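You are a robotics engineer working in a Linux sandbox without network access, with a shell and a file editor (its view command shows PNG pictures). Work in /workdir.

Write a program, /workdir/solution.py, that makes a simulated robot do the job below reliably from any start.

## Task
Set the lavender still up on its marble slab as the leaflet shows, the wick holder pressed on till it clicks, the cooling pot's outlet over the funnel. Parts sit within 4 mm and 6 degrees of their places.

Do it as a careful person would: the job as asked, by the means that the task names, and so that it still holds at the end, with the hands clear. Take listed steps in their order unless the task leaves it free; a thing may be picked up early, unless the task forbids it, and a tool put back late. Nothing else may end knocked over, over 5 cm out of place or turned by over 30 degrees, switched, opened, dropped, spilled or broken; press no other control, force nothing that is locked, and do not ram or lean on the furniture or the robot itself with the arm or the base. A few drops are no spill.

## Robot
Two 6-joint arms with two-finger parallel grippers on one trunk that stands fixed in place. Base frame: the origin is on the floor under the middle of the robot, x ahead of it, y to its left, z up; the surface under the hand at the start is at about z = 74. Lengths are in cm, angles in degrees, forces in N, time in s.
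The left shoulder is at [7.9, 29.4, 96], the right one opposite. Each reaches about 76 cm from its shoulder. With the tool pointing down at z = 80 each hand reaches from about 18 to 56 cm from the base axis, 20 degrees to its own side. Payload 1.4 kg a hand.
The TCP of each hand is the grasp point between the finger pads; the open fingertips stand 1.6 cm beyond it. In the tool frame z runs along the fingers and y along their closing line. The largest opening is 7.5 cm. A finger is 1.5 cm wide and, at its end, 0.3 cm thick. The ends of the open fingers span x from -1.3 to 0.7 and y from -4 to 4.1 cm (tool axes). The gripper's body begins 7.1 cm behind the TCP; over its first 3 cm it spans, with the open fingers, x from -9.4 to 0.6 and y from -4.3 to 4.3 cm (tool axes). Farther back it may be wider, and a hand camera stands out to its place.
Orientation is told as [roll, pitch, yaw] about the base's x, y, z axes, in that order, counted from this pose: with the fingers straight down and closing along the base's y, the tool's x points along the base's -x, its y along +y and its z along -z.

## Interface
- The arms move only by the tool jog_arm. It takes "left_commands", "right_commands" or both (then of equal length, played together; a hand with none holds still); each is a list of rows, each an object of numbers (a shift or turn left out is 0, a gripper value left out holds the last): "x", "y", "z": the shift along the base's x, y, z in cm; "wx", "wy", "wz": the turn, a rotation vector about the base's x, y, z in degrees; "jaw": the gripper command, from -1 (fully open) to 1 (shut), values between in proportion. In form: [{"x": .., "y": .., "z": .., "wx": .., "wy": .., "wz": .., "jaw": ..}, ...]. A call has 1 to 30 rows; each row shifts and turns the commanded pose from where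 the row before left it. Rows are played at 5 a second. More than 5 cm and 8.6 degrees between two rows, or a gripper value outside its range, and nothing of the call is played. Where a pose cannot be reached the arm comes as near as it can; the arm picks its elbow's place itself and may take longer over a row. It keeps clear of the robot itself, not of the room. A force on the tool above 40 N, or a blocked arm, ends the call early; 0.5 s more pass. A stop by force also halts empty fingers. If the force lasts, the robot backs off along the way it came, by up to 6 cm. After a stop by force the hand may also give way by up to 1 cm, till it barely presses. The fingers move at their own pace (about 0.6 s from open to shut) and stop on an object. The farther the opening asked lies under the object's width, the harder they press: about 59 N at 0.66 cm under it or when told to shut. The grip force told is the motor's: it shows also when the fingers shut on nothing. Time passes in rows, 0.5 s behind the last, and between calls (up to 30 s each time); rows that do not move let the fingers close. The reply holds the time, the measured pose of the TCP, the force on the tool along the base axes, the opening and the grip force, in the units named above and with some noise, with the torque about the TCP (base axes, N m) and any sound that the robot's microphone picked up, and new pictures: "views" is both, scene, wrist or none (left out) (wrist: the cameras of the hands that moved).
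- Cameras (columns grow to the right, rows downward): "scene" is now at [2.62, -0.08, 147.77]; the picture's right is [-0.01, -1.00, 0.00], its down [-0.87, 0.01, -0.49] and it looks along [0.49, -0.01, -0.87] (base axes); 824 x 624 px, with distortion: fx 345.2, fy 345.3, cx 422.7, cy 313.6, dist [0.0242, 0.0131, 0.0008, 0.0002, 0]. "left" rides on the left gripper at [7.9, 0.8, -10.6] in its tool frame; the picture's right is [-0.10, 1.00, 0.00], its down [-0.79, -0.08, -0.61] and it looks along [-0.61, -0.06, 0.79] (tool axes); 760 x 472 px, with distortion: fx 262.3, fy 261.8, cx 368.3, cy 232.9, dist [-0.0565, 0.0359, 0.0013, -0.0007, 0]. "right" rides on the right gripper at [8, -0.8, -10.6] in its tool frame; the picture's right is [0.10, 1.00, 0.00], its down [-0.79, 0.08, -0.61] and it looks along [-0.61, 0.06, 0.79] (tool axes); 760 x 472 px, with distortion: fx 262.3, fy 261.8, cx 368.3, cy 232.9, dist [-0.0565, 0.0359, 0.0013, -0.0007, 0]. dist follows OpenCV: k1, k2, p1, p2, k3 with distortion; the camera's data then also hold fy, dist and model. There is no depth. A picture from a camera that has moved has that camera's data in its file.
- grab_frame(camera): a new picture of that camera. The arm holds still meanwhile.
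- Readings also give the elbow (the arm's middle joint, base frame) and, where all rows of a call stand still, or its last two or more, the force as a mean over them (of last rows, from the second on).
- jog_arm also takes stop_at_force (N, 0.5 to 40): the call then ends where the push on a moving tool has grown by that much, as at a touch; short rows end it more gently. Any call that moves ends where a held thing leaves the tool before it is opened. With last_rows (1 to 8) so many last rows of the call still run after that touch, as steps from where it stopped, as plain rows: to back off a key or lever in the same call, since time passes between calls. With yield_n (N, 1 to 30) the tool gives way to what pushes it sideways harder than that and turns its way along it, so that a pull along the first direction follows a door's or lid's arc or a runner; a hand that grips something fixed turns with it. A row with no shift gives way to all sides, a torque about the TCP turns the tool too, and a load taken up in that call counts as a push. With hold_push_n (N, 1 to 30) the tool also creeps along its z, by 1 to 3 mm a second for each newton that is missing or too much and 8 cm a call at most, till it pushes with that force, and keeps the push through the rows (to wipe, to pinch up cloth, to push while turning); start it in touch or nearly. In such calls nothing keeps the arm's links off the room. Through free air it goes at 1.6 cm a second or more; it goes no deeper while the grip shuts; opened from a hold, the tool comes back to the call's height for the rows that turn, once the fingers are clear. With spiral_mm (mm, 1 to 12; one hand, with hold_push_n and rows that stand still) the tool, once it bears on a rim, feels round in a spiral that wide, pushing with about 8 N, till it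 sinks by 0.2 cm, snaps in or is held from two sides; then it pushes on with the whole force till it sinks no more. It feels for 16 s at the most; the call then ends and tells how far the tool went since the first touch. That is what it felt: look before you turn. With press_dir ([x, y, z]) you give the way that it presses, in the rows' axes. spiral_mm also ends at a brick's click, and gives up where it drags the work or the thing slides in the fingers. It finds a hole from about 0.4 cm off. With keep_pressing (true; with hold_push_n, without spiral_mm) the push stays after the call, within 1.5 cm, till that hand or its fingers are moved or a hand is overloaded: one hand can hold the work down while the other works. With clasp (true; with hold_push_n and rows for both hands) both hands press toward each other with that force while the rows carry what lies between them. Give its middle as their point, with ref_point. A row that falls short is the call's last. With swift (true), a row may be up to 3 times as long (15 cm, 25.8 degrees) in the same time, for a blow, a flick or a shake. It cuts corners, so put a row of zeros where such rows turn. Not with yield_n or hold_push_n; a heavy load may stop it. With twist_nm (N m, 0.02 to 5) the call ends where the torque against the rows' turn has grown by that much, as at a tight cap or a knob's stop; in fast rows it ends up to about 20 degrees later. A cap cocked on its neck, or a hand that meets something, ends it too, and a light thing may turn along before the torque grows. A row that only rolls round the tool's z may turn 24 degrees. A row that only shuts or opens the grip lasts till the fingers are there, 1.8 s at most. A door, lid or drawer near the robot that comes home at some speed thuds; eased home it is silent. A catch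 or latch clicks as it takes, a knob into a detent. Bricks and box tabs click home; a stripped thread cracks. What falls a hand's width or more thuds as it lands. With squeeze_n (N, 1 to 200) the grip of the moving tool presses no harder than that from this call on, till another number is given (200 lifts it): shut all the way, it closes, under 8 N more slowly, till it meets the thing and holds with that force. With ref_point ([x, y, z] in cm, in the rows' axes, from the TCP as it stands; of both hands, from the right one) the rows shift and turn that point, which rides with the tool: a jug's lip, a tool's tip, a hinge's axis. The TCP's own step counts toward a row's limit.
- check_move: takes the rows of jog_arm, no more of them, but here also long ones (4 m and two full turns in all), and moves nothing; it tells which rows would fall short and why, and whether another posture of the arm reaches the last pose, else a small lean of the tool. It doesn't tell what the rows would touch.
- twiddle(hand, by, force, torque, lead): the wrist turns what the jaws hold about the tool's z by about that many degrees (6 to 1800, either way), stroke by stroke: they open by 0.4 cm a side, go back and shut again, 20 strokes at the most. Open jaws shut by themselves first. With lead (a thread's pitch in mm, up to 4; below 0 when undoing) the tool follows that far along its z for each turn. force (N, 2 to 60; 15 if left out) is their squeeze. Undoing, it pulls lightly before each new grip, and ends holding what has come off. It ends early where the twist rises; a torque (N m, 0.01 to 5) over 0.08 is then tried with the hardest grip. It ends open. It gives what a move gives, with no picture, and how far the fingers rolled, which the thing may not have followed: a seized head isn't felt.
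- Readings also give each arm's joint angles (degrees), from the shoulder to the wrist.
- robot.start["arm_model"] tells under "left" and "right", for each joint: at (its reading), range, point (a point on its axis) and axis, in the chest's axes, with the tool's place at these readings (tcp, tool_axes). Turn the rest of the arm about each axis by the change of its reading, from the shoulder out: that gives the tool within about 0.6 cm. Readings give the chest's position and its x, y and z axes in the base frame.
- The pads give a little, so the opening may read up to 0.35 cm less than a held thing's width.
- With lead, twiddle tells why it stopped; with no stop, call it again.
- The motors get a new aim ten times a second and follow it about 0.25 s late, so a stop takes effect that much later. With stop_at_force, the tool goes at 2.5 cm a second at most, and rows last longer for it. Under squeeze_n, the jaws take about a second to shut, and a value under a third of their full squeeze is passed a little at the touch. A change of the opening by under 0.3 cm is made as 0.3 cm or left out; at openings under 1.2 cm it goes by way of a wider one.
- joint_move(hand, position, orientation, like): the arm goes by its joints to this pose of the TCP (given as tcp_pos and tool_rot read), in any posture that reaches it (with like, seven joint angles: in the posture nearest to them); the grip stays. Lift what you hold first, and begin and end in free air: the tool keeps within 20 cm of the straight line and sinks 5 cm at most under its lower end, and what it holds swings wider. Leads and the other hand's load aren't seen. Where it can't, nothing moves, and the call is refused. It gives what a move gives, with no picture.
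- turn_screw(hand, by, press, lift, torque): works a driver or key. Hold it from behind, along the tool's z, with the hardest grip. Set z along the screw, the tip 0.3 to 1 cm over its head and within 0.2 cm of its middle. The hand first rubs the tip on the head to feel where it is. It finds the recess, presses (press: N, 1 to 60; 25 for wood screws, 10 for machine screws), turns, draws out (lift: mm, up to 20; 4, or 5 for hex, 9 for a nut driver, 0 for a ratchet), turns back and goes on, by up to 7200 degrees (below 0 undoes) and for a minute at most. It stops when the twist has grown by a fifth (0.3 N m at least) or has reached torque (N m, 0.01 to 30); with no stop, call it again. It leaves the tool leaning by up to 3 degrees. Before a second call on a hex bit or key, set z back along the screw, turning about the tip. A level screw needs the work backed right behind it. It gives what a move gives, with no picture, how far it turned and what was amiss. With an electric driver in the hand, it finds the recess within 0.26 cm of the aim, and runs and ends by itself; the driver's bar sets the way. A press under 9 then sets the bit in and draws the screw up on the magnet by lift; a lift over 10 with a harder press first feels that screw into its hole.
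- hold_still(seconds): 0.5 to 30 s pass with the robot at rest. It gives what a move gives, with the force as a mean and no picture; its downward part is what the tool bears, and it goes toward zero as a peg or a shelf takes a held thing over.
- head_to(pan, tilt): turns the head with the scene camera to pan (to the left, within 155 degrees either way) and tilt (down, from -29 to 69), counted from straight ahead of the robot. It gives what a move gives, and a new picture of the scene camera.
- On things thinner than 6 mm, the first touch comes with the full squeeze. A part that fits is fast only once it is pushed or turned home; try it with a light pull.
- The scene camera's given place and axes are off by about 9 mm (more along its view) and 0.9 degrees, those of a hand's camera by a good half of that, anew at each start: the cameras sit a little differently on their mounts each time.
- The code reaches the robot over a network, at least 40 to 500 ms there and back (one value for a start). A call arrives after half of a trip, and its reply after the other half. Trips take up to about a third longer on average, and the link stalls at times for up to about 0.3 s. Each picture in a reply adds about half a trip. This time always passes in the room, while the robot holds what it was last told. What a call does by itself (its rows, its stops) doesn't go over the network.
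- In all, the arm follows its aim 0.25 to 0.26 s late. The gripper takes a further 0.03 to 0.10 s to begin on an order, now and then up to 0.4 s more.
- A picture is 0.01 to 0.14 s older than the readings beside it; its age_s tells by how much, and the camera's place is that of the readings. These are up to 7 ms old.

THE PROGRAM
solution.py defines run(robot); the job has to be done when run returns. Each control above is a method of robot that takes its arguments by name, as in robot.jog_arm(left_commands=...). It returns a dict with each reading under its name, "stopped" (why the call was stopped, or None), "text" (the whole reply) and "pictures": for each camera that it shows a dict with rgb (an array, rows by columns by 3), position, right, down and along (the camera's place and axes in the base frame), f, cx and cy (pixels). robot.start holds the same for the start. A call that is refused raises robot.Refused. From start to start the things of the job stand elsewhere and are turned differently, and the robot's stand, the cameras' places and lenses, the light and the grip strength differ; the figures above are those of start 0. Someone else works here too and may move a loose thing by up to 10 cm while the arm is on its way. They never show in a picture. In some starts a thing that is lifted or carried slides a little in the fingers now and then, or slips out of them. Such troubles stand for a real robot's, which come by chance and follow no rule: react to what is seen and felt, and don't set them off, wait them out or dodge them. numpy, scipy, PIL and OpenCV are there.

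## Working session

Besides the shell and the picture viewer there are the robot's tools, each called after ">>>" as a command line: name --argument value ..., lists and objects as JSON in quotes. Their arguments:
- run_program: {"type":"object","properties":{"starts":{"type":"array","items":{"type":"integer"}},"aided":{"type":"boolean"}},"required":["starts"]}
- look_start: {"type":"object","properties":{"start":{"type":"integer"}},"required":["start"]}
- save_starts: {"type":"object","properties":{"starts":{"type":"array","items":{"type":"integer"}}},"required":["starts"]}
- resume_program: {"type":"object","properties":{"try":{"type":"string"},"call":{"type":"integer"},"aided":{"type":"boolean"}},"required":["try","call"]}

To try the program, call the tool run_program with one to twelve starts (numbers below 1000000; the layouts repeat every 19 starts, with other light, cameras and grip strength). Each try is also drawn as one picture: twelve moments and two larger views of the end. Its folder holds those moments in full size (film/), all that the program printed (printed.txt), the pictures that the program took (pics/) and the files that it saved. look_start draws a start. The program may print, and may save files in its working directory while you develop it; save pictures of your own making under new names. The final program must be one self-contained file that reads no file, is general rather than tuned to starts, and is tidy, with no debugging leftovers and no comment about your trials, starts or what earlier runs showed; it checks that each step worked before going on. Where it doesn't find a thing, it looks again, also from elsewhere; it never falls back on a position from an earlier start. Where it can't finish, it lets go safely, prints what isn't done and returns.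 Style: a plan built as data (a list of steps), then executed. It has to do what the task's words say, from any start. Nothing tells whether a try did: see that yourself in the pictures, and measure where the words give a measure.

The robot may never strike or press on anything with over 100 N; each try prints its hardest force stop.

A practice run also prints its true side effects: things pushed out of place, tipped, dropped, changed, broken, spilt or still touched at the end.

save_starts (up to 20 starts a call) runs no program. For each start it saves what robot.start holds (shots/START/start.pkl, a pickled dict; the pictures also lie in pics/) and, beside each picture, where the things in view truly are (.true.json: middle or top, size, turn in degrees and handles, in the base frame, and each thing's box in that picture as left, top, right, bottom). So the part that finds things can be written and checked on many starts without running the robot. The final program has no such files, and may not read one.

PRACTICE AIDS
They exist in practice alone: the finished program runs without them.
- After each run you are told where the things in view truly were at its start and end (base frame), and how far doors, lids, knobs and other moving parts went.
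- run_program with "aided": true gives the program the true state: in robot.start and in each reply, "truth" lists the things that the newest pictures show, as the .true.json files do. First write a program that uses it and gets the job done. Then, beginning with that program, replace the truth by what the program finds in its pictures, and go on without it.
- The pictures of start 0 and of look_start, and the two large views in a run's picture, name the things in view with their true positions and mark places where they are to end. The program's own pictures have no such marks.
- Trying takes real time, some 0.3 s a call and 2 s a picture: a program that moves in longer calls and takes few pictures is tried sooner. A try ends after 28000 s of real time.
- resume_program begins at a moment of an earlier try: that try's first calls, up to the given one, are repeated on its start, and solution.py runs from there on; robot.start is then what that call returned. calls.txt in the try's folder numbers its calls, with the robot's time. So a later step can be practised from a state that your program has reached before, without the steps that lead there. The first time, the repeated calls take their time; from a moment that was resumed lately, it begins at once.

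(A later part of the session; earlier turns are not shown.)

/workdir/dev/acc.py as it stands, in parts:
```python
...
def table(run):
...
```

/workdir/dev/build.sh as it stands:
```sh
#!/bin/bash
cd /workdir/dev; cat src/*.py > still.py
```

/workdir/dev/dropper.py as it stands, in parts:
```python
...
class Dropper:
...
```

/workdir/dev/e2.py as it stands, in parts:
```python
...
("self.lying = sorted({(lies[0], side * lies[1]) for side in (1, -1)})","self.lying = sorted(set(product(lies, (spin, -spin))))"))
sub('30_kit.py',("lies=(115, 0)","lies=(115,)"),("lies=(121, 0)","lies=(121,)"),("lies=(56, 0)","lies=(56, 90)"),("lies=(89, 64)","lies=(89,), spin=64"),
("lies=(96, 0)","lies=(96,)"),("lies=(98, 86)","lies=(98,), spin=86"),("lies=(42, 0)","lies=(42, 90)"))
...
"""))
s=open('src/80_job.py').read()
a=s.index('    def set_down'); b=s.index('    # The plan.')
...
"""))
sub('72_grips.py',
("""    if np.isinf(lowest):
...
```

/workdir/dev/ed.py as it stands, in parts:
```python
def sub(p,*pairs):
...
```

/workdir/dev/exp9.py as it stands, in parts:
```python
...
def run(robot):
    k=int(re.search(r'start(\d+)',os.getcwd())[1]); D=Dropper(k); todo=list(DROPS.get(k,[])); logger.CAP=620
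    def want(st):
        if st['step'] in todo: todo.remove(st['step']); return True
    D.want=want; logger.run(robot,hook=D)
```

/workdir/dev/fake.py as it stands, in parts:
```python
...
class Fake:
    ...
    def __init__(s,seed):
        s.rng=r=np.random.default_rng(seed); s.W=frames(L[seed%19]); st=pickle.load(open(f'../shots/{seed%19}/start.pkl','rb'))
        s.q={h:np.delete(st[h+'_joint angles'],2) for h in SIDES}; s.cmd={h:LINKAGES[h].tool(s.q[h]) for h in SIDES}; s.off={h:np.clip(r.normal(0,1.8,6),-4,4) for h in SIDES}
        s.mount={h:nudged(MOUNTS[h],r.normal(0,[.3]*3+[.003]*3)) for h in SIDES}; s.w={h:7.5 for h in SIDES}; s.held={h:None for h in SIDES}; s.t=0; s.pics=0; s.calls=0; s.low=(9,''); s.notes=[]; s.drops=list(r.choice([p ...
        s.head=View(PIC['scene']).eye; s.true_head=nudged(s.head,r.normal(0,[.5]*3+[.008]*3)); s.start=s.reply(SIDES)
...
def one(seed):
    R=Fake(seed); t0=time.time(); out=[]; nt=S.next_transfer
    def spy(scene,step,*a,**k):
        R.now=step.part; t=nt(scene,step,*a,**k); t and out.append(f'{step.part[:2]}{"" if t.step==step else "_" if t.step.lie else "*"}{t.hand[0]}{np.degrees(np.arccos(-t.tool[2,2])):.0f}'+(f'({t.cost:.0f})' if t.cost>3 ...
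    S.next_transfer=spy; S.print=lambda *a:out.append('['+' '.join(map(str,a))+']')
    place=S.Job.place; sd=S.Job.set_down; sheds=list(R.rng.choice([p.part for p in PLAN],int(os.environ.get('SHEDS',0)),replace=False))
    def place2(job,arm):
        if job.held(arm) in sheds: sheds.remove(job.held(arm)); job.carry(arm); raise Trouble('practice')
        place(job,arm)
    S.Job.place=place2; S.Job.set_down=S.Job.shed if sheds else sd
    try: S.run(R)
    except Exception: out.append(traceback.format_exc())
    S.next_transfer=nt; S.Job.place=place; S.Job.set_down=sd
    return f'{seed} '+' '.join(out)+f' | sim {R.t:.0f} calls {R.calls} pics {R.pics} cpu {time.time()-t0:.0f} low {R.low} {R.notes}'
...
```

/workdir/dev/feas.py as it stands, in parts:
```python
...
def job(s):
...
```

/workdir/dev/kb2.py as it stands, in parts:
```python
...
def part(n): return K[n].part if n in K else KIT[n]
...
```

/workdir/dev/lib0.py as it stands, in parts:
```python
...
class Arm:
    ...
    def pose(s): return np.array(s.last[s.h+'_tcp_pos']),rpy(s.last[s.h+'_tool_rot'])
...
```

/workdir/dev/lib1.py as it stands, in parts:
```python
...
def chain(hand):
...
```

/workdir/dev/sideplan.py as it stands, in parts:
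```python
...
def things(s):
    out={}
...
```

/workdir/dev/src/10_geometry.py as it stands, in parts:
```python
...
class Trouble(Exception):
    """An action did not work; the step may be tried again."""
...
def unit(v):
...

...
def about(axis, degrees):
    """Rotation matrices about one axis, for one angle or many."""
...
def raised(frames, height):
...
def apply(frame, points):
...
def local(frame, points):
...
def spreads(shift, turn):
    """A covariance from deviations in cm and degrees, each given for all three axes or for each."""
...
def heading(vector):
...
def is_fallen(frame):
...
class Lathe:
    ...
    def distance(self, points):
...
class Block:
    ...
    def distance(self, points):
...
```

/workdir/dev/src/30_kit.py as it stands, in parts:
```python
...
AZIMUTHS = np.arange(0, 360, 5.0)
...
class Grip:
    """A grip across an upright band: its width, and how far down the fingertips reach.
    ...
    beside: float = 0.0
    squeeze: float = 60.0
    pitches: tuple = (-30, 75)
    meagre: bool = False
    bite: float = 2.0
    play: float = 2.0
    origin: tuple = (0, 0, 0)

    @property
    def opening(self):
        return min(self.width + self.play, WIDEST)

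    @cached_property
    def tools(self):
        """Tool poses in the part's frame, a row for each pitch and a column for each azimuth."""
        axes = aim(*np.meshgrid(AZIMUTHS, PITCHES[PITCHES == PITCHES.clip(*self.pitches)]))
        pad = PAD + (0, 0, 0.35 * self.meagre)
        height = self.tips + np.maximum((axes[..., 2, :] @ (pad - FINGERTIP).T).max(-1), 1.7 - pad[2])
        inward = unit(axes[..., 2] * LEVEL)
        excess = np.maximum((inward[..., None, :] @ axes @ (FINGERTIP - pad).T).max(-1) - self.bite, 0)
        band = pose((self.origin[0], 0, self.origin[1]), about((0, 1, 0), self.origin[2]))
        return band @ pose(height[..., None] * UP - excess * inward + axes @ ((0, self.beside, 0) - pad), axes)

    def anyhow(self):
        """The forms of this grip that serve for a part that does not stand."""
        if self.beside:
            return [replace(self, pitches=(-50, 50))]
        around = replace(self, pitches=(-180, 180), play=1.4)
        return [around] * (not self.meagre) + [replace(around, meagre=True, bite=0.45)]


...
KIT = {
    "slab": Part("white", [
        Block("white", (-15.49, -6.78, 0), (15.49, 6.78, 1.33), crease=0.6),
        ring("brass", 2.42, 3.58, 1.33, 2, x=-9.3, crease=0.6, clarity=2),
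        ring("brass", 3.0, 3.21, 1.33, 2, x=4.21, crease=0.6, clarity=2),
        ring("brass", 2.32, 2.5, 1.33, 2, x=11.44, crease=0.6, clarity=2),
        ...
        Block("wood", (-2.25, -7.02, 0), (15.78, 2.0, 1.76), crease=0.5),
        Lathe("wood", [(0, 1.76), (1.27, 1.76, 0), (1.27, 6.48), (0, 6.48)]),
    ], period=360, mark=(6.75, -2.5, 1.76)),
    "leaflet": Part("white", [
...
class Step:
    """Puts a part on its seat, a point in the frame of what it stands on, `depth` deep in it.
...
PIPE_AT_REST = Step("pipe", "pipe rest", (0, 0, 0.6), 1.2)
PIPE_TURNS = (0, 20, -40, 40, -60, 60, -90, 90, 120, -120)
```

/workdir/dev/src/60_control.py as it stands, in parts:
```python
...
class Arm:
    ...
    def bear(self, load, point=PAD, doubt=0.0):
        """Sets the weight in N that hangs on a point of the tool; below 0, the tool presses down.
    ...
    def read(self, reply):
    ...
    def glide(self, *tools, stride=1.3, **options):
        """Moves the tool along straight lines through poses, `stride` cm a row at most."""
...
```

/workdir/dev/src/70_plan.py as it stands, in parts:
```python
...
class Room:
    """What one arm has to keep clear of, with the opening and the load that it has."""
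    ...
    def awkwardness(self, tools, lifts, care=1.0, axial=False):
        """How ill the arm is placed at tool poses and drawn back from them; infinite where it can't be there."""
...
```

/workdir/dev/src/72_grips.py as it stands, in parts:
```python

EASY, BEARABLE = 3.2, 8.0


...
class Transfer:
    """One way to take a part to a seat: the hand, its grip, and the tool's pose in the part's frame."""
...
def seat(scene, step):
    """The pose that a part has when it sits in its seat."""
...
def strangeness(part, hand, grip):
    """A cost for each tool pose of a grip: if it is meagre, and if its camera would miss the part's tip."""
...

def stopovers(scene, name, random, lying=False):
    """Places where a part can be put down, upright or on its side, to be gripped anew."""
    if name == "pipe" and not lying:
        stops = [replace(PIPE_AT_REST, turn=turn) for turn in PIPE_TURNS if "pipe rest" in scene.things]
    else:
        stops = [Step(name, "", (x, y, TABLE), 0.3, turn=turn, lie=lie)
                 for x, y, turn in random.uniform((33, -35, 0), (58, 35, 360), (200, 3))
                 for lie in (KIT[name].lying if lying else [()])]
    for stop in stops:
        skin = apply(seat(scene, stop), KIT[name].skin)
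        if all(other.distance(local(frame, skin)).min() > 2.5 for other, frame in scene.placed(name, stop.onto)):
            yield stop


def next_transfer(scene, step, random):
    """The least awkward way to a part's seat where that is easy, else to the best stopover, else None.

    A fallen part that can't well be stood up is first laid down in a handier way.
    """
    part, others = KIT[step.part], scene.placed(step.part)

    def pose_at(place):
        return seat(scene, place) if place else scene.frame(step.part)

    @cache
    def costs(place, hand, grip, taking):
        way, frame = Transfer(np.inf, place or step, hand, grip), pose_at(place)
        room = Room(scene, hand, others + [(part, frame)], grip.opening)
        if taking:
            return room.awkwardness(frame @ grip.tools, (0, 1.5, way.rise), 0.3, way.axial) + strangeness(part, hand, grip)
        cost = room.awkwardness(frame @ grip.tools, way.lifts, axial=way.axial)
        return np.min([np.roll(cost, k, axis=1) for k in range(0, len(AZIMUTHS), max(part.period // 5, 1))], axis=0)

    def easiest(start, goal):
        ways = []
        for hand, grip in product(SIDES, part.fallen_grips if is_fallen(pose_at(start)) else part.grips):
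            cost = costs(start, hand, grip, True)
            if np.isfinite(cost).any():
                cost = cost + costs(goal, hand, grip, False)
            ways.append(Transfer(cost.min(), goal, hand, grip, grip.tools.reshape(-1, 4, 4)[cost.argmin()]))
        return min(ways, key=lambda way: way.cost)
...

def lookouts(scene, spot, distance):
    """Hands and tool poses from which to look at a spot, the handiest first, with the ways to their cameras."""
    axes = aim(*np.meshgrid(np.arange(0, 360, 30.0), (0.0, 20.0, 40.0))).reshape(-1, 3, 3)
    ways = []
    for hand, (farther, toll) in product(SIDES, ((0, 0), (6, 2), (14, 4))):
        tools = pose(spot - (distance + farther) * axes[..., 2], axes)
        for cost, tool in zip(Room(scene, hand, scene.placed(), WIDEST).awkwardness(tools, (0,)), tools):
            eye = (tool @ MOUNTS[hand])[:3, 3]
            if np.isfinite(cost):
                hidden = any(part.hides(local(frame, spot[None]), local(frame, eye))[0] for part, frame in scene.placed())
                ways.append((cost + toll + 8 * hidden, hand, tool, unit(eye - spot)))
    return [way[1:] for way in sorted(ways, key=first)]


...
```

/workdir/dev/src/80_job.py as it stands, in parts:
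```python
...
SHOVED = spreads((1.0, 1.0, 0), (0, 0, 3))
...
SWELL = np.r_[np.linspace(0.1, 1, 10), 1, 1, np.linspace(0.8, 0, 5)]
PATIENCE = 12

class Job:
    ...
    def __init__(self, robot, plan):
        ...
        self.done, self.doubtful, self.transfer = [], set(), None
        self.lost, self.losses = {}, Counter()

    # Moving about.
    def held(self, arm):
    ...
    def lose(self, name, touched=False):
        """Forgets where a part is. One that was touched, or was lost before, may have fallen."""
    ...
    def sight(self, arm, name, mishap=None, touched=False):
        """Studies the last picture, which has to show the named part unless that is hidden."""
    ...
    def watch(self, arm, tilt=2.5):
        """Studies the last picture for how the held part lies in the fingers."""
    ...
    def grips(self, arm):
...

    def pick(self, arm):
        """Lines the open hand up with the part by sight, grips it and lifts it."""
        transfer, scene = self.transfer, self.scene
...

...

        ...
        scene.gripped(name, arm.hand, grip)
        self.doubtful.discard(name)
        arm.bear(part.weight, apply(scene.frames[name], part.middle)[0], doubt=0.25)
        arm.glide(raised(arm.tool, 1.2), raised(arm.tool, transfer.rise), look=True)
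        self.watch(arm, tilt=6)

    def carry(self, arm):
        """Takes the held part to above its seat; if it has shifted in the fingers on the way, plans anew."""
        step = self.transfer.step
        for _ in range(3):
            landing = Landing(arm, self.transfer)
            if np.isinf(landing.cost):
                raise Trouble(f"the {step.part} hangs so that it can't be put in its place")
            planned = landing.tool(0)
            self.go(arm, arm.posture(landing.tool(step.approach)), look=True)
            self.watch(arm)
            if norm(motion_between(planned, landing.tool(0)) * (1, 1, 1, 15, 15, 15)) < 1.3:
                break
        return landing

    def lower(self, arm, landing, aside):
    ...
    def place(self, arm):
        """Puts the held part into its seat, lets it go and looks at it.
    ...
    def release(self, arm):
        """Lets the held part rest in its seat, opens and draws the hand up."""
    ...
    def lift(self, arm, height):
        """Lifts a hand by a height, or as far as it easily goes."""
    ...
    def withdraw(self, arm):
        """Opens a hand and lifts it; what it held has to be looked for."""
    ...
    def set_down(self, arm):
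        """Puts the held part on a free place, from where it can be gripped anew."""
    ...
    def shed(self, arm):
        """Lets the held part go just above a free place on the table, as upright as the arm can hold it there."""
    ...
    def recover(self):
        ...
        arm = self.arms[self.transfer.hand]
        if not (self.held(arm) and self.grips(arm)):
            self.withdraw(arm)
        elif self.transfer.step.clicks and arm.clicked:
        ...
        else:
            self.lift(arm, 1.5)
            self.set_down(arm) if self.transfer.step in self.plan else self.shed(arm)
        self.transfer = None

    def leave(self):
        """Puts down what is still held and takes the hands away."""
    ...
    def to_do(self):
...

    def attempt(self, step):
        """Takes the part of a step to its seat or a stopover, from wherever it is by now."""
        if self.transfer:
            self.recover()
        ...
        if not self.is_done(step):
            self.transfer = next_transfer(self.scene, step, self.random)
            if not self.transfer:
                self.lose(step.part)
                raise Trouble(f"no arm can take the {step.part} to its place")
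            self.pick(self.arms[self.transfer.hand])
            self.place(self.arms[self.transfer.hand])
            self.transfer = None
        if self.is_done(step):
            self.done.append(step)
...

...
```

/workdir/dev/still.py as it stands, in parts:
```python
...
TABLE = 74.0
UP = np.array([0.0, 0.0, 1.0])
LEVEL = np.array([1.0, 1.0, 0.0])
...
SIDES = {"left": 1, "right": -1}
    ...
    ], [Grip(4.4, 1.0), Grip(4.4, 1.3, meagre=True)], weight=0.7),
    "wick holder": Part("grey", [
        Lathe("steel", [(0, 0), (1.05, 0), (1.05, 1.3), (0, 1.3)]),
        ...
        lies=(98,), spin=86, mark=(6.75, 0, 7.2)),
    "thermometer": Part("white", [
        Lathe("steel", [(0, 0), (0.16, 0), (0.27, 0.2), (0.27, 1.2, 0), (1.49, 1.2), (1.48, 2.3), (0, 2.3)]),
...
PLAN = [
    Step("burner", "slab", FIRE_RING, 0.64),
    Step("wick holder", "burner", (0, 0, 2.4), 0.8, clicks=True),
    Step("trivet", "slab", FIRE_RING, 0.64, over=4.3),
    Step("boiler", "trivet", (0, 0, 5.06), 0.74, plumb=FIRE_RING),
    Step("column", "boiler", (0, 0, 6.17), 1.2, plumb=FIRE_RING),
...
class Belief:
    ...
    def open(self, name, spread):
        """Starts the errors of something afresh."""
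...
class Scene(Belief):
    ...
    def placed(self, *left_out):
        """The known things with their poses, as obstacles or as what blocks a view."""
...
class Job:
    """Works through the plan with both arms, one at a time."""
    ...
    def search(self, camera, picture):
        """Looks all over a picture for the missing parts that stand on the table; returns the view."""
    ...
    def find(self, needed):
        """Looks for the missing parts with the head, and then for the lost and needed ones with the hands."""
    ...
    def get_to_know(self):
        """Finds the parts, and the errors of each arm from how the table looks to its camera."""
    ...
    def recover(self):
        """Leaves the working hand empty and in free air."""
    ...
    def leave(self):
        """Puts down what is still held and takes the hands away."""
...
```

```bash
cd /workdir/dev; cat src/45_find.py src/47_fallen.py
```

```text
# ------------------------------------------------------------------- finding parts on the table

LARGE = ("slab", "leaflet", "pipe rest")
LIKELY = 0.95
# What tells the yaw of a nearly round part: a line along its spout or post, the gap to the free space
# beside that, and its paints.
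FINS = {"pot": (np.linspace((3.9, 0, 1.88), (7.0, 0, 1.72), 12), 0.85, ("brass", "copper")),
        "trivet": (np.linspace((2.85, 2.85, 1.3), (2.85, 2.85, 4.5), 12), 1.3, ("black",))}


def table_spots(view):
    """A grid of points on as much of the table top as the view shows."""
    top = view.paint("table") > 0.5
    top = cv2.morphologyEx(top.astype(np.uint8), cv2.MORPH_OPEN, np.ones((7, 7), np.uint8))
    spots = np.array(list(product(np.arange(20, 92, 0.7), np.arange(-64, 64, 0.7), [TABLE])))
    spots = spots[view.shows(spots)]
    pieces = cv2.connectedComponents(cv2.dilate(top, np.ones((11, 11), np.uint8)))[1] * top
    middle = view.sample(pieces.astype(np.float32), np.round(view.pixels(spots[abs(spots[:, 1]) < 35])))
    if not middle.any():
        return spots[:0]
    piece = np.bincount(middle[middle > 0].astype(int)).argmax()
    cv2.fillConvexPoly(top, cv2.convexHull(cv2.findNonZero((pieces == piece).astype(np.uint8))), 2)
    return spots[view.sample(top, view.pixels(spots)) == 2]


def likeness(view, part, frame, reach):
    """The best score of a part near a pose on the table, and the pose that has it."""
    outline = Outline(view, part, frame)
    if outline.share < 0.35:
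        return 0.0, frame
    score = outline.overlap(frame, reach) * min(1, outline.share + 0.3) + paint_score(view, part, frame, reach)
    (shift,), (height,) = summits(score, 1)
    mark = apply(frame, part.mark)
    return height, pose(view.meeting(view.pixels(mark) + shift, mark[0, 2])[0] - mark[0]) @ frame


def open_spots(view, spots, things):
    """Which of the spots are neither taken up nor hidden by things."""
    keep = np.ones(len(spots), bool)
    for part, frame in things:
        keep &= ~part.hides(local(frame, spots + UP), local(frame, view.eye[:3, 3]))
        keep &= part.distance(local(frame, spots + 0.9 * UP)) > 0.2
    return keep


def candidates(view, spots, part, rest, yaws, paint, count=30):
    """Likely poses of a part that rests in a given way where a paint shows, with their scores."""
    if not len(spots):
        return []
    spacing = np.clip(0.55 * part.radius, 2, 10)
    scale = view.focal[0] / np.median(norm(spots - view.eye[:3, 3]))
    paint = cv2.GaussianBlur(paint, (0, 0), 0.25 * min(part.radius, 15) * scale + 0.5)
    amounts = view.sample(paint, view.pixels(spots + apply(rest, part.mark)))
    seeds = []
    while amounts.max() > 0.2 and len(seeds) < count:
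        seeds.append(spots[amounts.argmax()])
        amounts[norm(spots - seeds[-1]) < 1.5 * spacing] = 0

    def best(frame, turns, reach):
        mark = apply(frame, part.mark)[0]
        turned = standing(mark, np.array(turns, float)) @ pose(-mark) @ frame
        return max((likeness(view, part, each, reach) for each in turned), key=first)

    reach = min(int(0.9 * spacing * scale), REACH)
    found = sorted((best(pose(seed) @ rest, yaws, reach) for seed in seeds), key=first)[-8:]
    if len(yaws) > 1:
        found = [best(frame, (-8, -4, 0, 4, 8), reach // 2 + 1) for _, frame in found]
    return [best(frame, (-4, -2, 0, 2, 4) if len(yaws) > 1 else (0,), reach // 2 + 1) for _, frame in found]


def yaws_to_try(name):
    if name == "leaflet":
        return range(-120, -59, 12)
    period = KIT[name].period
    return range(0, period or 1, 20 if name in LARGE else period // 3 or 1)


def fin_scores(view, name, frame, others):
    """How plainly a part's spout or posts show if it is turned by 0, 2, 4 ... degrees; below 0 where they are missed."""
    part, (line, gap, paints), eye = KIT[name], FINS[name], view.eye[:3, 3]
    points = apply(frame @ standing((0, 0, 0), np.arange(0, 360, 2.0)), line)
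    across = gap * unit(np.cross(points[:, -1:] - points[:, :1], points - eye))
    colour = np.max([view.paint(paint) for paint in paints], axis=0)
    on, left, right = (view.sample(colour, view.pixels(points + k * across)) for k in (0, 1, -1))
    points = points.reshape(-1, 3)
    seen = view.shows(points)
    for body, place in [(part.shapes[0], frame), *others]:
        seen &= ~body.hides(local(place, points), local(place, eye))
    scores = ((on - 0.2) * (1 - np.maximum(left, right)) * seen.reshape(on.shape)).mean(1)
    nearness = min(1, 30 / norm(eye - frame[:3, 3]))
    return nearness * gaussian_filter1d(scores.reshape(-1, part.period // 2).mean(0), 1.5, mode="wrap")


def on_its_rest(view, rest):
    """The pose of the pipe, which can turn about the post of its rest."""
    frames = rest @ standing(PIPE_AT_REST.seat, np.array(PIPE_TURNS, float))
    scores = [likeness(view, KIT["pipe"], frame, 3)[0] for frame in frames]
    return frames[np.argmax(scores + 0.3 * np.equal(PIPE_TURNS, 0))]


def survey(view, names, known):
    """The poses of the named parts that stand on the table in a view, clear of the known things.

    The large things are found first. The small parts then share the likely places out.
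    """
    spots, found = table_spots(view), {}

    def share_out(group):
        places, scores, frames = [], np.zeros((len(group), 8 * len(group))), {}
        things = [(KIT[name], frame) for name, frame in {**known, **found}.items()]
        free = spots[open_spots(view, spots, things)]
        for row, name in enumerate(group):
            part = KIT[name]
            for score, frame in candidates(view, free, part, part.resting(), yaws_to_try(name), view.paint(part.paint)):
                spot = apply(frame, part.mark) * LEVEL + TABLE * UP
                column = next((k for k, at in enumerate(places) if norm(at - spot) < 2.8), len(places))
                places += [spot] * (column == len(places))
                if score > max(LIKELY * (0.6 if name == "leaflet" else 1), scores[row, column]) and open_spots(view, spot, things):
                    scores[row, column], frames[row, column] = score, frame
        found.update({group[row]: frames[row, column] for row, column in zip(*linear_sum_assignment(-scores))
                      if (row, column) in frames})

    for name in LARGE:
        if name in names:
            share_out([name])
    if "pipe" in names and "pipe rest" in {**known, **found}:
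        found["pipe"] = on_its_rest(view, {**known, **found}["pipe rest"])
    share_out([name for name in names if name not in (*LARGE, "pipe")])
    for name in found.keys() & FINS.keys():
        found[name] = found[name] @ standing((0, 0, 0), 2.0 * fin_scores(view, name, found[name], []).argmax())
    return found


# ------------------------------------------------------------------- finding parts that have fallen

TILTS = (30, 60, 90, 120, 150, 180)
ROUGHLY = spreads(0.4, 8)
BETWEEN_VIEWS = spreads(0.15, 0.5)
UNDECIDED = 0.42
RECOGNISED = 0.58


def onto_tops(spots, things):
    """The spots, raised onto the slab or the board of the pipe rest where these cover them."""
    for part, frame in things:
        if part in (KIT["slab"], KIT["pipe rest"]):
            board = part.shapes[0]
            spots = spots + np.outer(board.distance(local(frame, spots + 0.5 * UP)) < 0, board.high[2] * UP)
    return spots


def can_rest(part, frame, things, play):
    """Whether a part in this pose neither floats nor reaches into anything by more than the play."""
    skin = apply(frame, part.skin)
    gap = min([skin[:, 2].min() - TABLE] + [other.distance(local(place, skin)).min() for other, place in things])
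    return -play < gap < play + 0.3


def rummage(view, name, spots, things, tilts=()):
    """Likely poses, with their scores, of a part that may stand, lie or lean at these tilts at one of the spots."""
    part, found = KIT[name], []
    paint = np.maximum(view.paint(part.paint), (1 - view.paint("table")) / 3)
    spots = onto_tops(spots, things)
    spots = spots[view.shows(spots) & open_spots(view, spots, things)]
    leaning = [(tilt, part.lying[0][1]) for tilt in tilts if all(abs(tilt - side) > 12 for side, _ in part.lying)]
    for rest in [(0, 0), *part.lying, *leaning]:
        yaws = range(0, 360, 12 if name == "pipe" else 24) if rest[0] % 180 else yaws_to_try(name)
        found += candidates(view, spots, part, part.resting(*rest), yaws, paint, 14)
    return sorted((each for each in found if can_rest(part, each[1], things, 1.6)), key=first, reverse=True)


def likely_spots(view, name, last, things):
    """The spots in a wide view at which a part may be that was last seen in some pose, the best first."""
    found = [(score, apply(frame, KIT[name].mark)[0])
             for score, frame in rummage(view.without(things), name, table_spots(view), things) if score > 0.6]
    return [spot for _, spot in sorted(found, key=lambda each: 0.01 * norm(each[1] - last[:3, 3]) - each[0])]


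def distinct(part, frames):
    """The poses that differ from all before them."""
    kept = []
    for frame in frames:
        if all(norm(apply(frame, part.middle) - apply(other, part.middle)) > 1.2 or frame[:3, 2] @ other[:3, 2] < 0.96
               or (part.period and frame[:3, 0] @ other[:3, 0] < 0.5) for other in kept):
            kept.append(frame)
            yield frame


def recognise(views, name, spot, things, hunches):
    """How well close views show a part that may have fallen near a spot, and its pose.

    The hunches are poses to be tried in any case. Upright poses win where it is close.
    """
    part, tilts = KIT[name], () if name in ("pipe", "trivet") else TILTS
    views = [view.without(things) for view in views]
    around = np.array([(x, y, TABLE) for x, y in product(np.arange(-7, 7, 0.7), repeat=2) if np.hypot(x, y) < 6.5])

    def judged(frame, views):
        lever = carried(frame[:3, 3] - apply(frame, part.middle)[0])
        spread, scores = lever @ ROUGHLY @ lever.T, dict.fromkeys(views, UNDECIDED)
        for view in views * 2:
            if found := fit(view, part, frame, spread, things):
                score = found.quality + 0.8 * paint_score(view, part, found.frame, 2, things).max()
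                scores[view] = UNDECIDED + (score - UNDECIDED) * min(1, found.outline.share + 0.2)
                frame, spread = found.frame, np.linalg.inv(np.linalg.inv(spread) + found.evidence(frame)[0]) + BETWEEN_VIEWS
        return np.mean(list(scores.values())) + 0.04 * (not is_fallen(frame)), frame

    found = [judged(hunch, views) for hunch in hunches if norm(apply(hunch, part.mark)[0, :2] - spot[:2]) < 6.5]
    for k, view in enumerate(views):
        frames = [frame for _, frame in rummage(view, name, spot * LEVEL + around, things, tilts)]
        judgements = [judged(frame, views[k:] + views[:k]) for frame in islice(distinct(part, frames), 10)]
        found += [each for each in judgements if can_rest(part, each[1], things, 0.7)]
    return max(found, key=first, default=(0, None))
```

```bash
cd /workdir/dev; export OMP_NUM_THREADS=1 OPENBLAS_NUM_THREADS=1; cat > e3.py <<'E'
from ed import sub
s=open('src/72_grips.py').read()
a=s.index('def stopovers('); b=s.index('def lookouts(')
new='''def stopovers(scene, name, random, lying=False):
    """Places where a part can be put down, upright or on its side; the pipe rest only moves by a little."""
    if name == "pipe rest":
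        frame = scene.frame(name)
        spots = apply(frame, KIT[name].mark) * LEVEL + about(UP, np.arange(0, 360, 30.0)) @ (LEEWAY, 0, TABLE)
        stops = [Step(name, "", tuple(spot), 0.3, turn=heading(frame[:3, 0])) for spot in spots]
    elif name == "pipe" and not lying:
        stops = [replace(PIPE_AT_REST, turn=turn) for turn in PIPE_TURNS if "pipe rest" in scene.things]
    else:
        stops = [Step(name, "", (x, y, TABLE), 0.3, turn=turn, lie=lie)
                 for x, y, turn in random.uniform((33, -35, 0), (58, 35, 360), (200, 3))
                 for lie in (KIT[name].lying if lying else [()])]
    for stop in stops:
        skin = apply(seat(scene, stop), KIT[name].skin)
        if all(other.distance(local(frame, skin)).min() > 2.5 for other, frame in scene.placed(name, stop.onto)):
            yield stop


class Choice:
    """Weighs the ways to move one part among other things. A place is a step; None is where the part is now."""

    def __init__(self, scene, name, others):
        self.scene, self.name, self.part, self.others = scene, name, KIT[name], others
        self.costs = cache(self.costs)

    def pose_at(self, place):
        return seat(self.scene, place) if place else self.scene.frame(self.name)

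    def holds(self, place):
        return product(SIDES, self.part.fallen_grips if is_fallen(self.pose_at(place)) else self.part.grips)

    def costs(self, place, hand, grip, taking):
        """How awkward each tool pose of a grip is for taking the part from a place, or for putting it there."""
        way, frame = Transfer(np.inf, place or Step(self.name, "", (), 0), hand, grip), self.pose_at(place)
        room = Room(self.scene, hand, self.others + [(self.part, frame)], grip.opening)
        if taking:
            cost = room.awkwardness(frame @ grip.tools, (0, 1.5, way.rise), 0.3, way.axial)
            return cost + strangeness(self.part, hand, grip)
        cost = room.awkwardness(frame @ grip.tools, way.lifts, axial=way.axial)
        turns = range(0, len(AZIMUTHS), max(self.part.period // 5, 1))
        return np.min([np.roll(cost, turn, axis=1) for turn in turns], axis=0)

    @property
    def effort(self):
        """How awkward it is at best to take the part."""
        return min(self.costs(None, hand, grip, True).min() for hand, grip in self.holds(None))

    def easiest(self, start, goal):
        ways = []
        for hand, grip in self.holds(start):
            cost = self.costs(start, hand, grip, True)
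            if np.isfinite(cost).any():
                cost = cost + self.costs(goal, hand, grip, False)
            ways.append(Transfer(cost.min(), goal, hand, grip, grip.tools.reshape(-1, 4, 4)[cost.argmin()]))
        return min(ways, key=lambda way: way.cost)


def next_transfer(scene, step, random):
    """The least awkward way to a part's seat where that is easy, else to the best stopover, else None.

    A fallen part that can't well be stood up is first laid down in a handier way.
    """
    choice = Choice(scene, step.part, scene.placed(step.part))
    best = choice.easiest(None, step)
    lowest, upright = best.cost, list(islice(stopovers(scene, step.part, random), 10))
    lying = islice(stopovers(scene, step.part, random, lying=True), 40 * is_fallen(scene.frame(step.part)))
    for stop in chain(upright, lying):
        if lowest < (BEARABLE if stop.lie else EASY):
            break
        leg, toll = choice.easiest(None, stop), 2.0 if stop.lie else 0.7
        if leg.cost + toll < lowest:
            onward = min(choice.easiest(stop, goal).cost for goal in [step] + upright * bool(stop.lie))
            if max(leg.cost, onward) + toll < lowest:
                best, lowest = leg, max(leg.cost, onward) + toll
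    return best if np.isfinite(lowest) else None


def clearing(scene, name, movable, random):
    """The transfer of one of the movable things that makes a part much easier to take, else None."""
    spot = apply(scene.frame(name), KIT[name].middle)
    near = sorted(movable, key=lambda other: KIT[other].distance(local(scene.frame(other), spot))[0])[:3]

    def effort(*gone, moved=()):
        return Choice(scene, name, scene.placed(name, *gone) + [(KIT[stop.part], seat(scene, stop)) for stop in moved]).effort

    enough = effort() - WORTH_CLEARING
    if effort(*near) < enough:
        for other in [other for other in near if effort(other) < enough] or near:
            choice = Choice(scene, other, scene.placed(other))
            ways = [choice.easiest(None, stop) for stop in islice(stopovers(scene, other, random), 12)]
            ways = [(effort(*near, moved=[way.step]), way) for way in ways if way.cost < BEARABLE]
            if ways := [(left + way.cost / 3, way) for left, way in ways if left < enough]:
                return min(ways, key=first)[1]
    return None


'''
open('src/72_grips.py','w').write(s[:a]+new+s[b:])
sub('72_grips.py',('EASY, BEARABLE = 3.2, 8.0\n','EASY, BEARABLE, WORTH_CLEARING = 3.2, 8.0, 2.5\n# How far the empty pipe rest may be slid aside, once, and still be in its place.\nLEEWAY = 3.7\n'))
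sub('30_kit.py',('''(1.27, 6.48), (0, 6.48)]),
    ], period=360,''','''(1.27, 6.48), (0, 6.48)]),
    ], [Grip(2.54, 3.8)], period=360,'''))
sub('80_job.py',
('''    def pick(self, arm):
        """Lines the open hand up with the part by sight, grips it and lifts it."""''','''    def take_hold(self, arm):
        """Lines the open hand up with the part by sight and grips it."""'''),
('''        self.doubtful.discard(name)
        arm.bear(part.weight, apply(scene.frames[name], part.middle)[0], doubt=0.25)
        arm.glide(raised(arm.tool, 1.2), raised(arm.tool, transfer.rise), look=True)
        self.watch(arm, tilt=6)
''','''        self.doubtful.discard(name)

    def pick(self, arm):
        """Grips the part and lifts it."""
        self.take_hold(arm)
        name = self.held(arm)
        arm.bear(KIT[name].weight, apply(self.scene.frames[name], KIT[name].middle)[0], doubt=0.25)
        arm.glide(raised(arm.tool, 1.2), raised(arm.tool, self.transfer.rise), look=True)
        self.watch(arm, tilt=6)

    def slide(self, arm):
        """Grips the empty pipe rest by its post and slides it aside on the table."""
        self.take_hold(arm)
        self.rest_slid = True
        way = (seat(self.scene, self.transfer.step) - self.scene.frame("pipe rest"))[:3, 3] * LEVEL
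        arm.glide(pose(LEEWAY * unit(way)) @ arm.tool, stride=0.5)
        self.release(arm)
        self.sight(arm, "pipe rest", SHOVED)
'''),
('''        if not (self.held(arm) and self.grips(arm)):
            self.withdraw(arm)''','''        if self.held(arm) in (None, "pipe rest") or not self.grips(arm):
            self.withdraw(arm)'''),
('''        else:
            self.lift(arm, 1.5)
            self.set_down(arm) if self.transfer.step in self.plan else self.shed(arm)
''','''        else:
            self.lift(arm, 1.5)
            put_away = self.set_down if self.transfer.step in self.plan else self.shed
            put_away(arm)
'''),
('''        self.lost, self.losses = {}, Counter()
''','''        self.lost, self.losses, self.rest_slid = {}, Counter(), False
'''),
('''    def attempt(self, step):
        """Takes the part of a step to its seat or a stopover, from wherever it is by now."""
''','''    @property
    def movable(self):
        """The parts that still wait on the table, and the pipe rest when it is empty and has not been moved yet."""
        names = [step.part for step in self.to_do[1:] if step.part not in self.built]
        names += ["pipe rest"] * ("pipe" in self.built and not self.rest_slid)
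        frames = {name: self.scene.frame(name) for name in names if name in self.scene.things}
        return [name for name, frame in frames.items() if frame[2, 3] < TABLE + 0.3 and not is_fallen(frame)]

    def choose(self, step):
        """The next transfer for a step: of its part or, where that is hemmed in, of a neighbour."""
        transfer = next_transfer(self.scene, step, self.random)
        if not transfer or transfer.cost > BEARABLE:
            transfer = clearing(self.scene, step.part, self.movable, self.random) or transfer
        if not transfer:
            self.lose(step.part)
            raise Trouble(f"no arm can take the {step.part} to its place")
        return transfer

    def attempt(self, step):
        """Takes the part of a step to its seat or a stopover, from wherever it is by now, or makes room for that."""
'''),
('''            self.transfer = next_transfer(self.scene, step, self.random)
            if not self.transfer:
                self.lose(step.part)
                raise Trouble(f"no arm can take the {step.part} to its place")
            self.pick(self.arms[self.transfer.hand])
            self.place(self.arms[self.transfer.hand])
            self.transfer = None
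''','''            self.transfer = self.choose(step)
            arm = self.arms[self.transfer.hand]
            if self.transfer.step.part == "pipe rest":
                self.slide(arm)
            else:
                self.pick(arm)
                self.place(arm)
            self.transfer = None
'''),
('PATIENCE = 12','PATIENCE = 18'))
E
python e3.py && ./build.sh; cat /tmp/bash_jobs.1000/55b1adbe3b48/stdout | sed -n 14,26p | cut -c1-200; cat kitfit.py | head -12
```

```text
import os,re,sys,pickle,numpy as np,cv2
import still as S
from still import *
from lay import NAMES
from vis0 import save
np.set_printoptions(precision=2,suppress=True,linewidth=170)
TOK=re.compile(r'\b([rza])(\d+\.\d+)')
class Spec:
    def __init__(s,name,text):
        s.name=name; s.text=text; s.keys=list(dict.fromkeys(m.group(0) for m in TOK.finditer(text))); s.x0=np.array([float(k[1:]) for k in s.keys]); s.x=s.x0.copy()
        s.code=compile(TOK.sub(lambda m:f'X[{s.keys.index(m.group(0))}]',text),'k','eval'); s.update()
    def shapes(s,x): return eval(s.code,dict(vars(S),X=x))
```

```bash
cd /workdir/dev; export OMP_NUM_THREADS=1 OPENBLAS_NUM_THREADS=1; J=/tmp/bash_jobs.1000/55b1adbe3b48; sed -n 14,26p $J/stdout | cut -c1-160; kill -- -$(cat $J/pid); python - <<'E'
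s=open('fake.py').read()
s=s.replace("    S.next_transfer=spy;","""    cl=S.clearing
    def spy2(scene,name,*a):
        t0=time.time(); t=cl(scene,name,*a); out.append(f'<{t.step.part} {np.round(t.step.seat[:2])} {t.hand[0]} {t.cost:.1f} {time.time()-t0:.0f}s>' if t else f'<- {time.time()-t0:.0f}s>'); return t
    S.clearing=spy2; skip=int(os.environ.get('SKIP',0)); gk=S.Job.get_to_know
    for st in PLAN[:skip]:
        G=R.W[st.onto]@pose(st.seat); G[:3,:3]=R.W['slab'][:3,:3]; R.W[st.part]=G
    def gk2(job):
        gk(job); sc=job.scene
        for st in PLAN[:skip]:
            sc.lose(st.part); sc.add(st.part,sc.frame('slab')@np.linalg.inv(R.W['slab'])@R.W[st.part],spreads(.3,.5)); sc.unsure.pop(st.part,None); job.done.append(st)
    S.Job.get_to_know=gk2
    S.next_transfer=spy;""")
s=s.replace("    S.next_transfer=nt;","    S.clearing=cl; S.Job.get_to_know=gk; S.next_transfer=nt;")
s=s.replace("s.drops=list(r.choice([p.part for p in PLAN],int(os.environ.get('DROPS',0)),replace=False))","s.drops=list(r.choice([p.part for p in PLAN],int(os.environ.get('DROPS',0)),replace=False))+os.environ.get('DROP','').split(',')")
open('fake.py','w').write(s)
E
time SKIP=13 python fake.py 10 29 48 67 86 105 | cut -c1-400
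```

```text
10 <pipe rest [ 61. -47.] r 1.7 8s> thr58(9) <- 0s> [The still is set up.] | sim 99 calls 52 pics 22 cpu 23 low (np.float64(-0.79), 12, '') ['pipe rest:None']
29 <pipe rest [ 62. -47.] r 1.7 7s> thr60(10) <- 0s> [The still is set up.] | sim 100 calls 52 pics 22 cpu 23 low (np.float64(-0.93), 51, '') ['pipe rest:None']
48 thr60(11) <pipe rest [ 59. -47.] r 1.6 9s> thr58(8) <- 1s> [The still is set up.] | sim 100 calls 52 pics 22 cpu 34 low (np.float64(-1.01), 59, '') ['pipe rest:None']
67 thr58(10) <pipe rest [ 61. -47.] r 1.6 9s> thr58(8) [The still is set up.] | sim 100 calls 52 pics 22 cpu 32 low (np.float64(-1.0), 54, '') ['pipe rest:None']
86 thr60(13) <pipe rest [ 61. -47.] r 1.7 8s> thr58(8) <- 1s> [The still is set up.] | sim 96 calls 49 pics 22 cpu 31 low (np.float64(-0.77), 12, '') ['pipe rest:None']
105 thr60(13) <pipe rest [ 61. -47.] r 1.7 9s> thr58(9) <- 0s> [The still is set up.] | sim 98 calls 51 pics 22 cpu 31 low (np.float64(-0.81), 53, '') ['pipe rest:None']
real	1m28.857s
user	2m45.176s
sys	0m1.244s
```

```bash
cd /workdir/dev; export OMP_NUM_THREADS=1 OPENBLAS_NUM_THREADS=1; sed -i 's/    S.Job.get_to_know=gk2/    def gk3(job): gk2(job); R.low=(9,"")\n    S.Job.get_to_know=gk3/' fake.py; cat > exp10.py <<'E'
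"""short practice plans: sliding the rest, dropped wick holders and thermometers"""
import os,re,logger,numpy as np, still as S
from still import *
from dropper import Dropper
KIND={10:'rest',29:'rest',48:'rest',59:'wick',2:'wick',7:'wick',12:'wick',6:'wick',52:'thermometer',14:'thermometer',1:'thermometer',5:'thermometer',8:'thermometer'}
def rest(robot,st,put):
    job=Job(robot,PLAN); job.get_to_know(); sc=job.scene
    c=Choice(sc,'pipe',sc.placed('pipe')); stops=[s for s in islice(stopovers(sc,'pipe',job.random,True),60) if s.seat[1]>-12]
    job.transfer=min((c.easiest(None,s) for s in stops),key=lambda w:w.cost); st['step']='pipe'
    if np.isinf(job.transfer.cost): job.transfer=c.easiest(None,PIPE_AT_REST)
    arm=job.arms[job.transfer.hand]; job.pick(arm); job.shed(arm); job.transfer=None; job.find({'thermometer'})
    job.done=[PLAN[-2]]; goal=min(islice(stopovers(sc,'thermometer',job.random),20),key=lambda s:s.seat[1]); job.plan=[PLAN[-2],goal]
    for k in range(5):
        try:
            if job.transfer: job.recover()
            job.find({'thermometer','pipe rest'}); t=job.transfer=job.choose(goal); arm=job.arms[t.hand]; print(t.step.part,t.cost,t.step.seat,t.grip)
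            if t.step.part=='pipe rest': job.slide(arm); job.transfer=None
            else:
                job.pick(arm); job.place(arm); job.transfer=None
                if t.step.part=='thermometer': break
        except Trouble as e: S.print('trouble',e)
    job.leave()
def run(robot):
    k=int(re.search(r'start(\d+)',os.getcwd())[1]); kind=KIND[k]; logger.CAP=190
    if kind=='rest': return logger.run(robot,main=rest)
    D=Dropper(k); name='wick holder' if kind=='wick' else kind; todo=[name]
    S.PLAN[:]=PLAN[:2]+PLAN[2:] if kind=='wick' else [PLAN[7],Step('thermometer','flask',(0,0,3.8),1.15)]+[p for p in PLAN if p.part not in('flask','thermometer')]
    def want(st):
        if st['step'] in todo: todo.remove(st['step']); return True
    att=S.Job.attempt
    def attempt(job,step):
        if len(job.done)>=2: job.leave(); raise SystemError('enough')
        att(job,step)
    S.Job.attempt=attempt; D.want=want; logger.run(robot,hook=D)
E
echo "import sys; sys.path.insert(0,'/workdir/dev')
from exp10 import run" > ../solution.py; python -c "import exp10"; SKIP=13 python fake.py 10 29 | cut -c1-400
```

```text
10 thr60(14) <pipe rest [ 61. -47.] r 1.7 8s> thr58(8) <- 0s> [The still is set up.] | sim 100 calls 52 pics 22 cpu 27 low (np.float64(0.57), 90, 'thermometer') ['pipe rest:None']
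29 <pipe rest [ 62. -47.] r 1.7 7s> thr58(10) <- 0s> [The still is set up.] | sim 100 calls 52 pics 22 cpu 21 low (np.float64(0.61), 93, 'thermometer') ['pipe rest:None']
```

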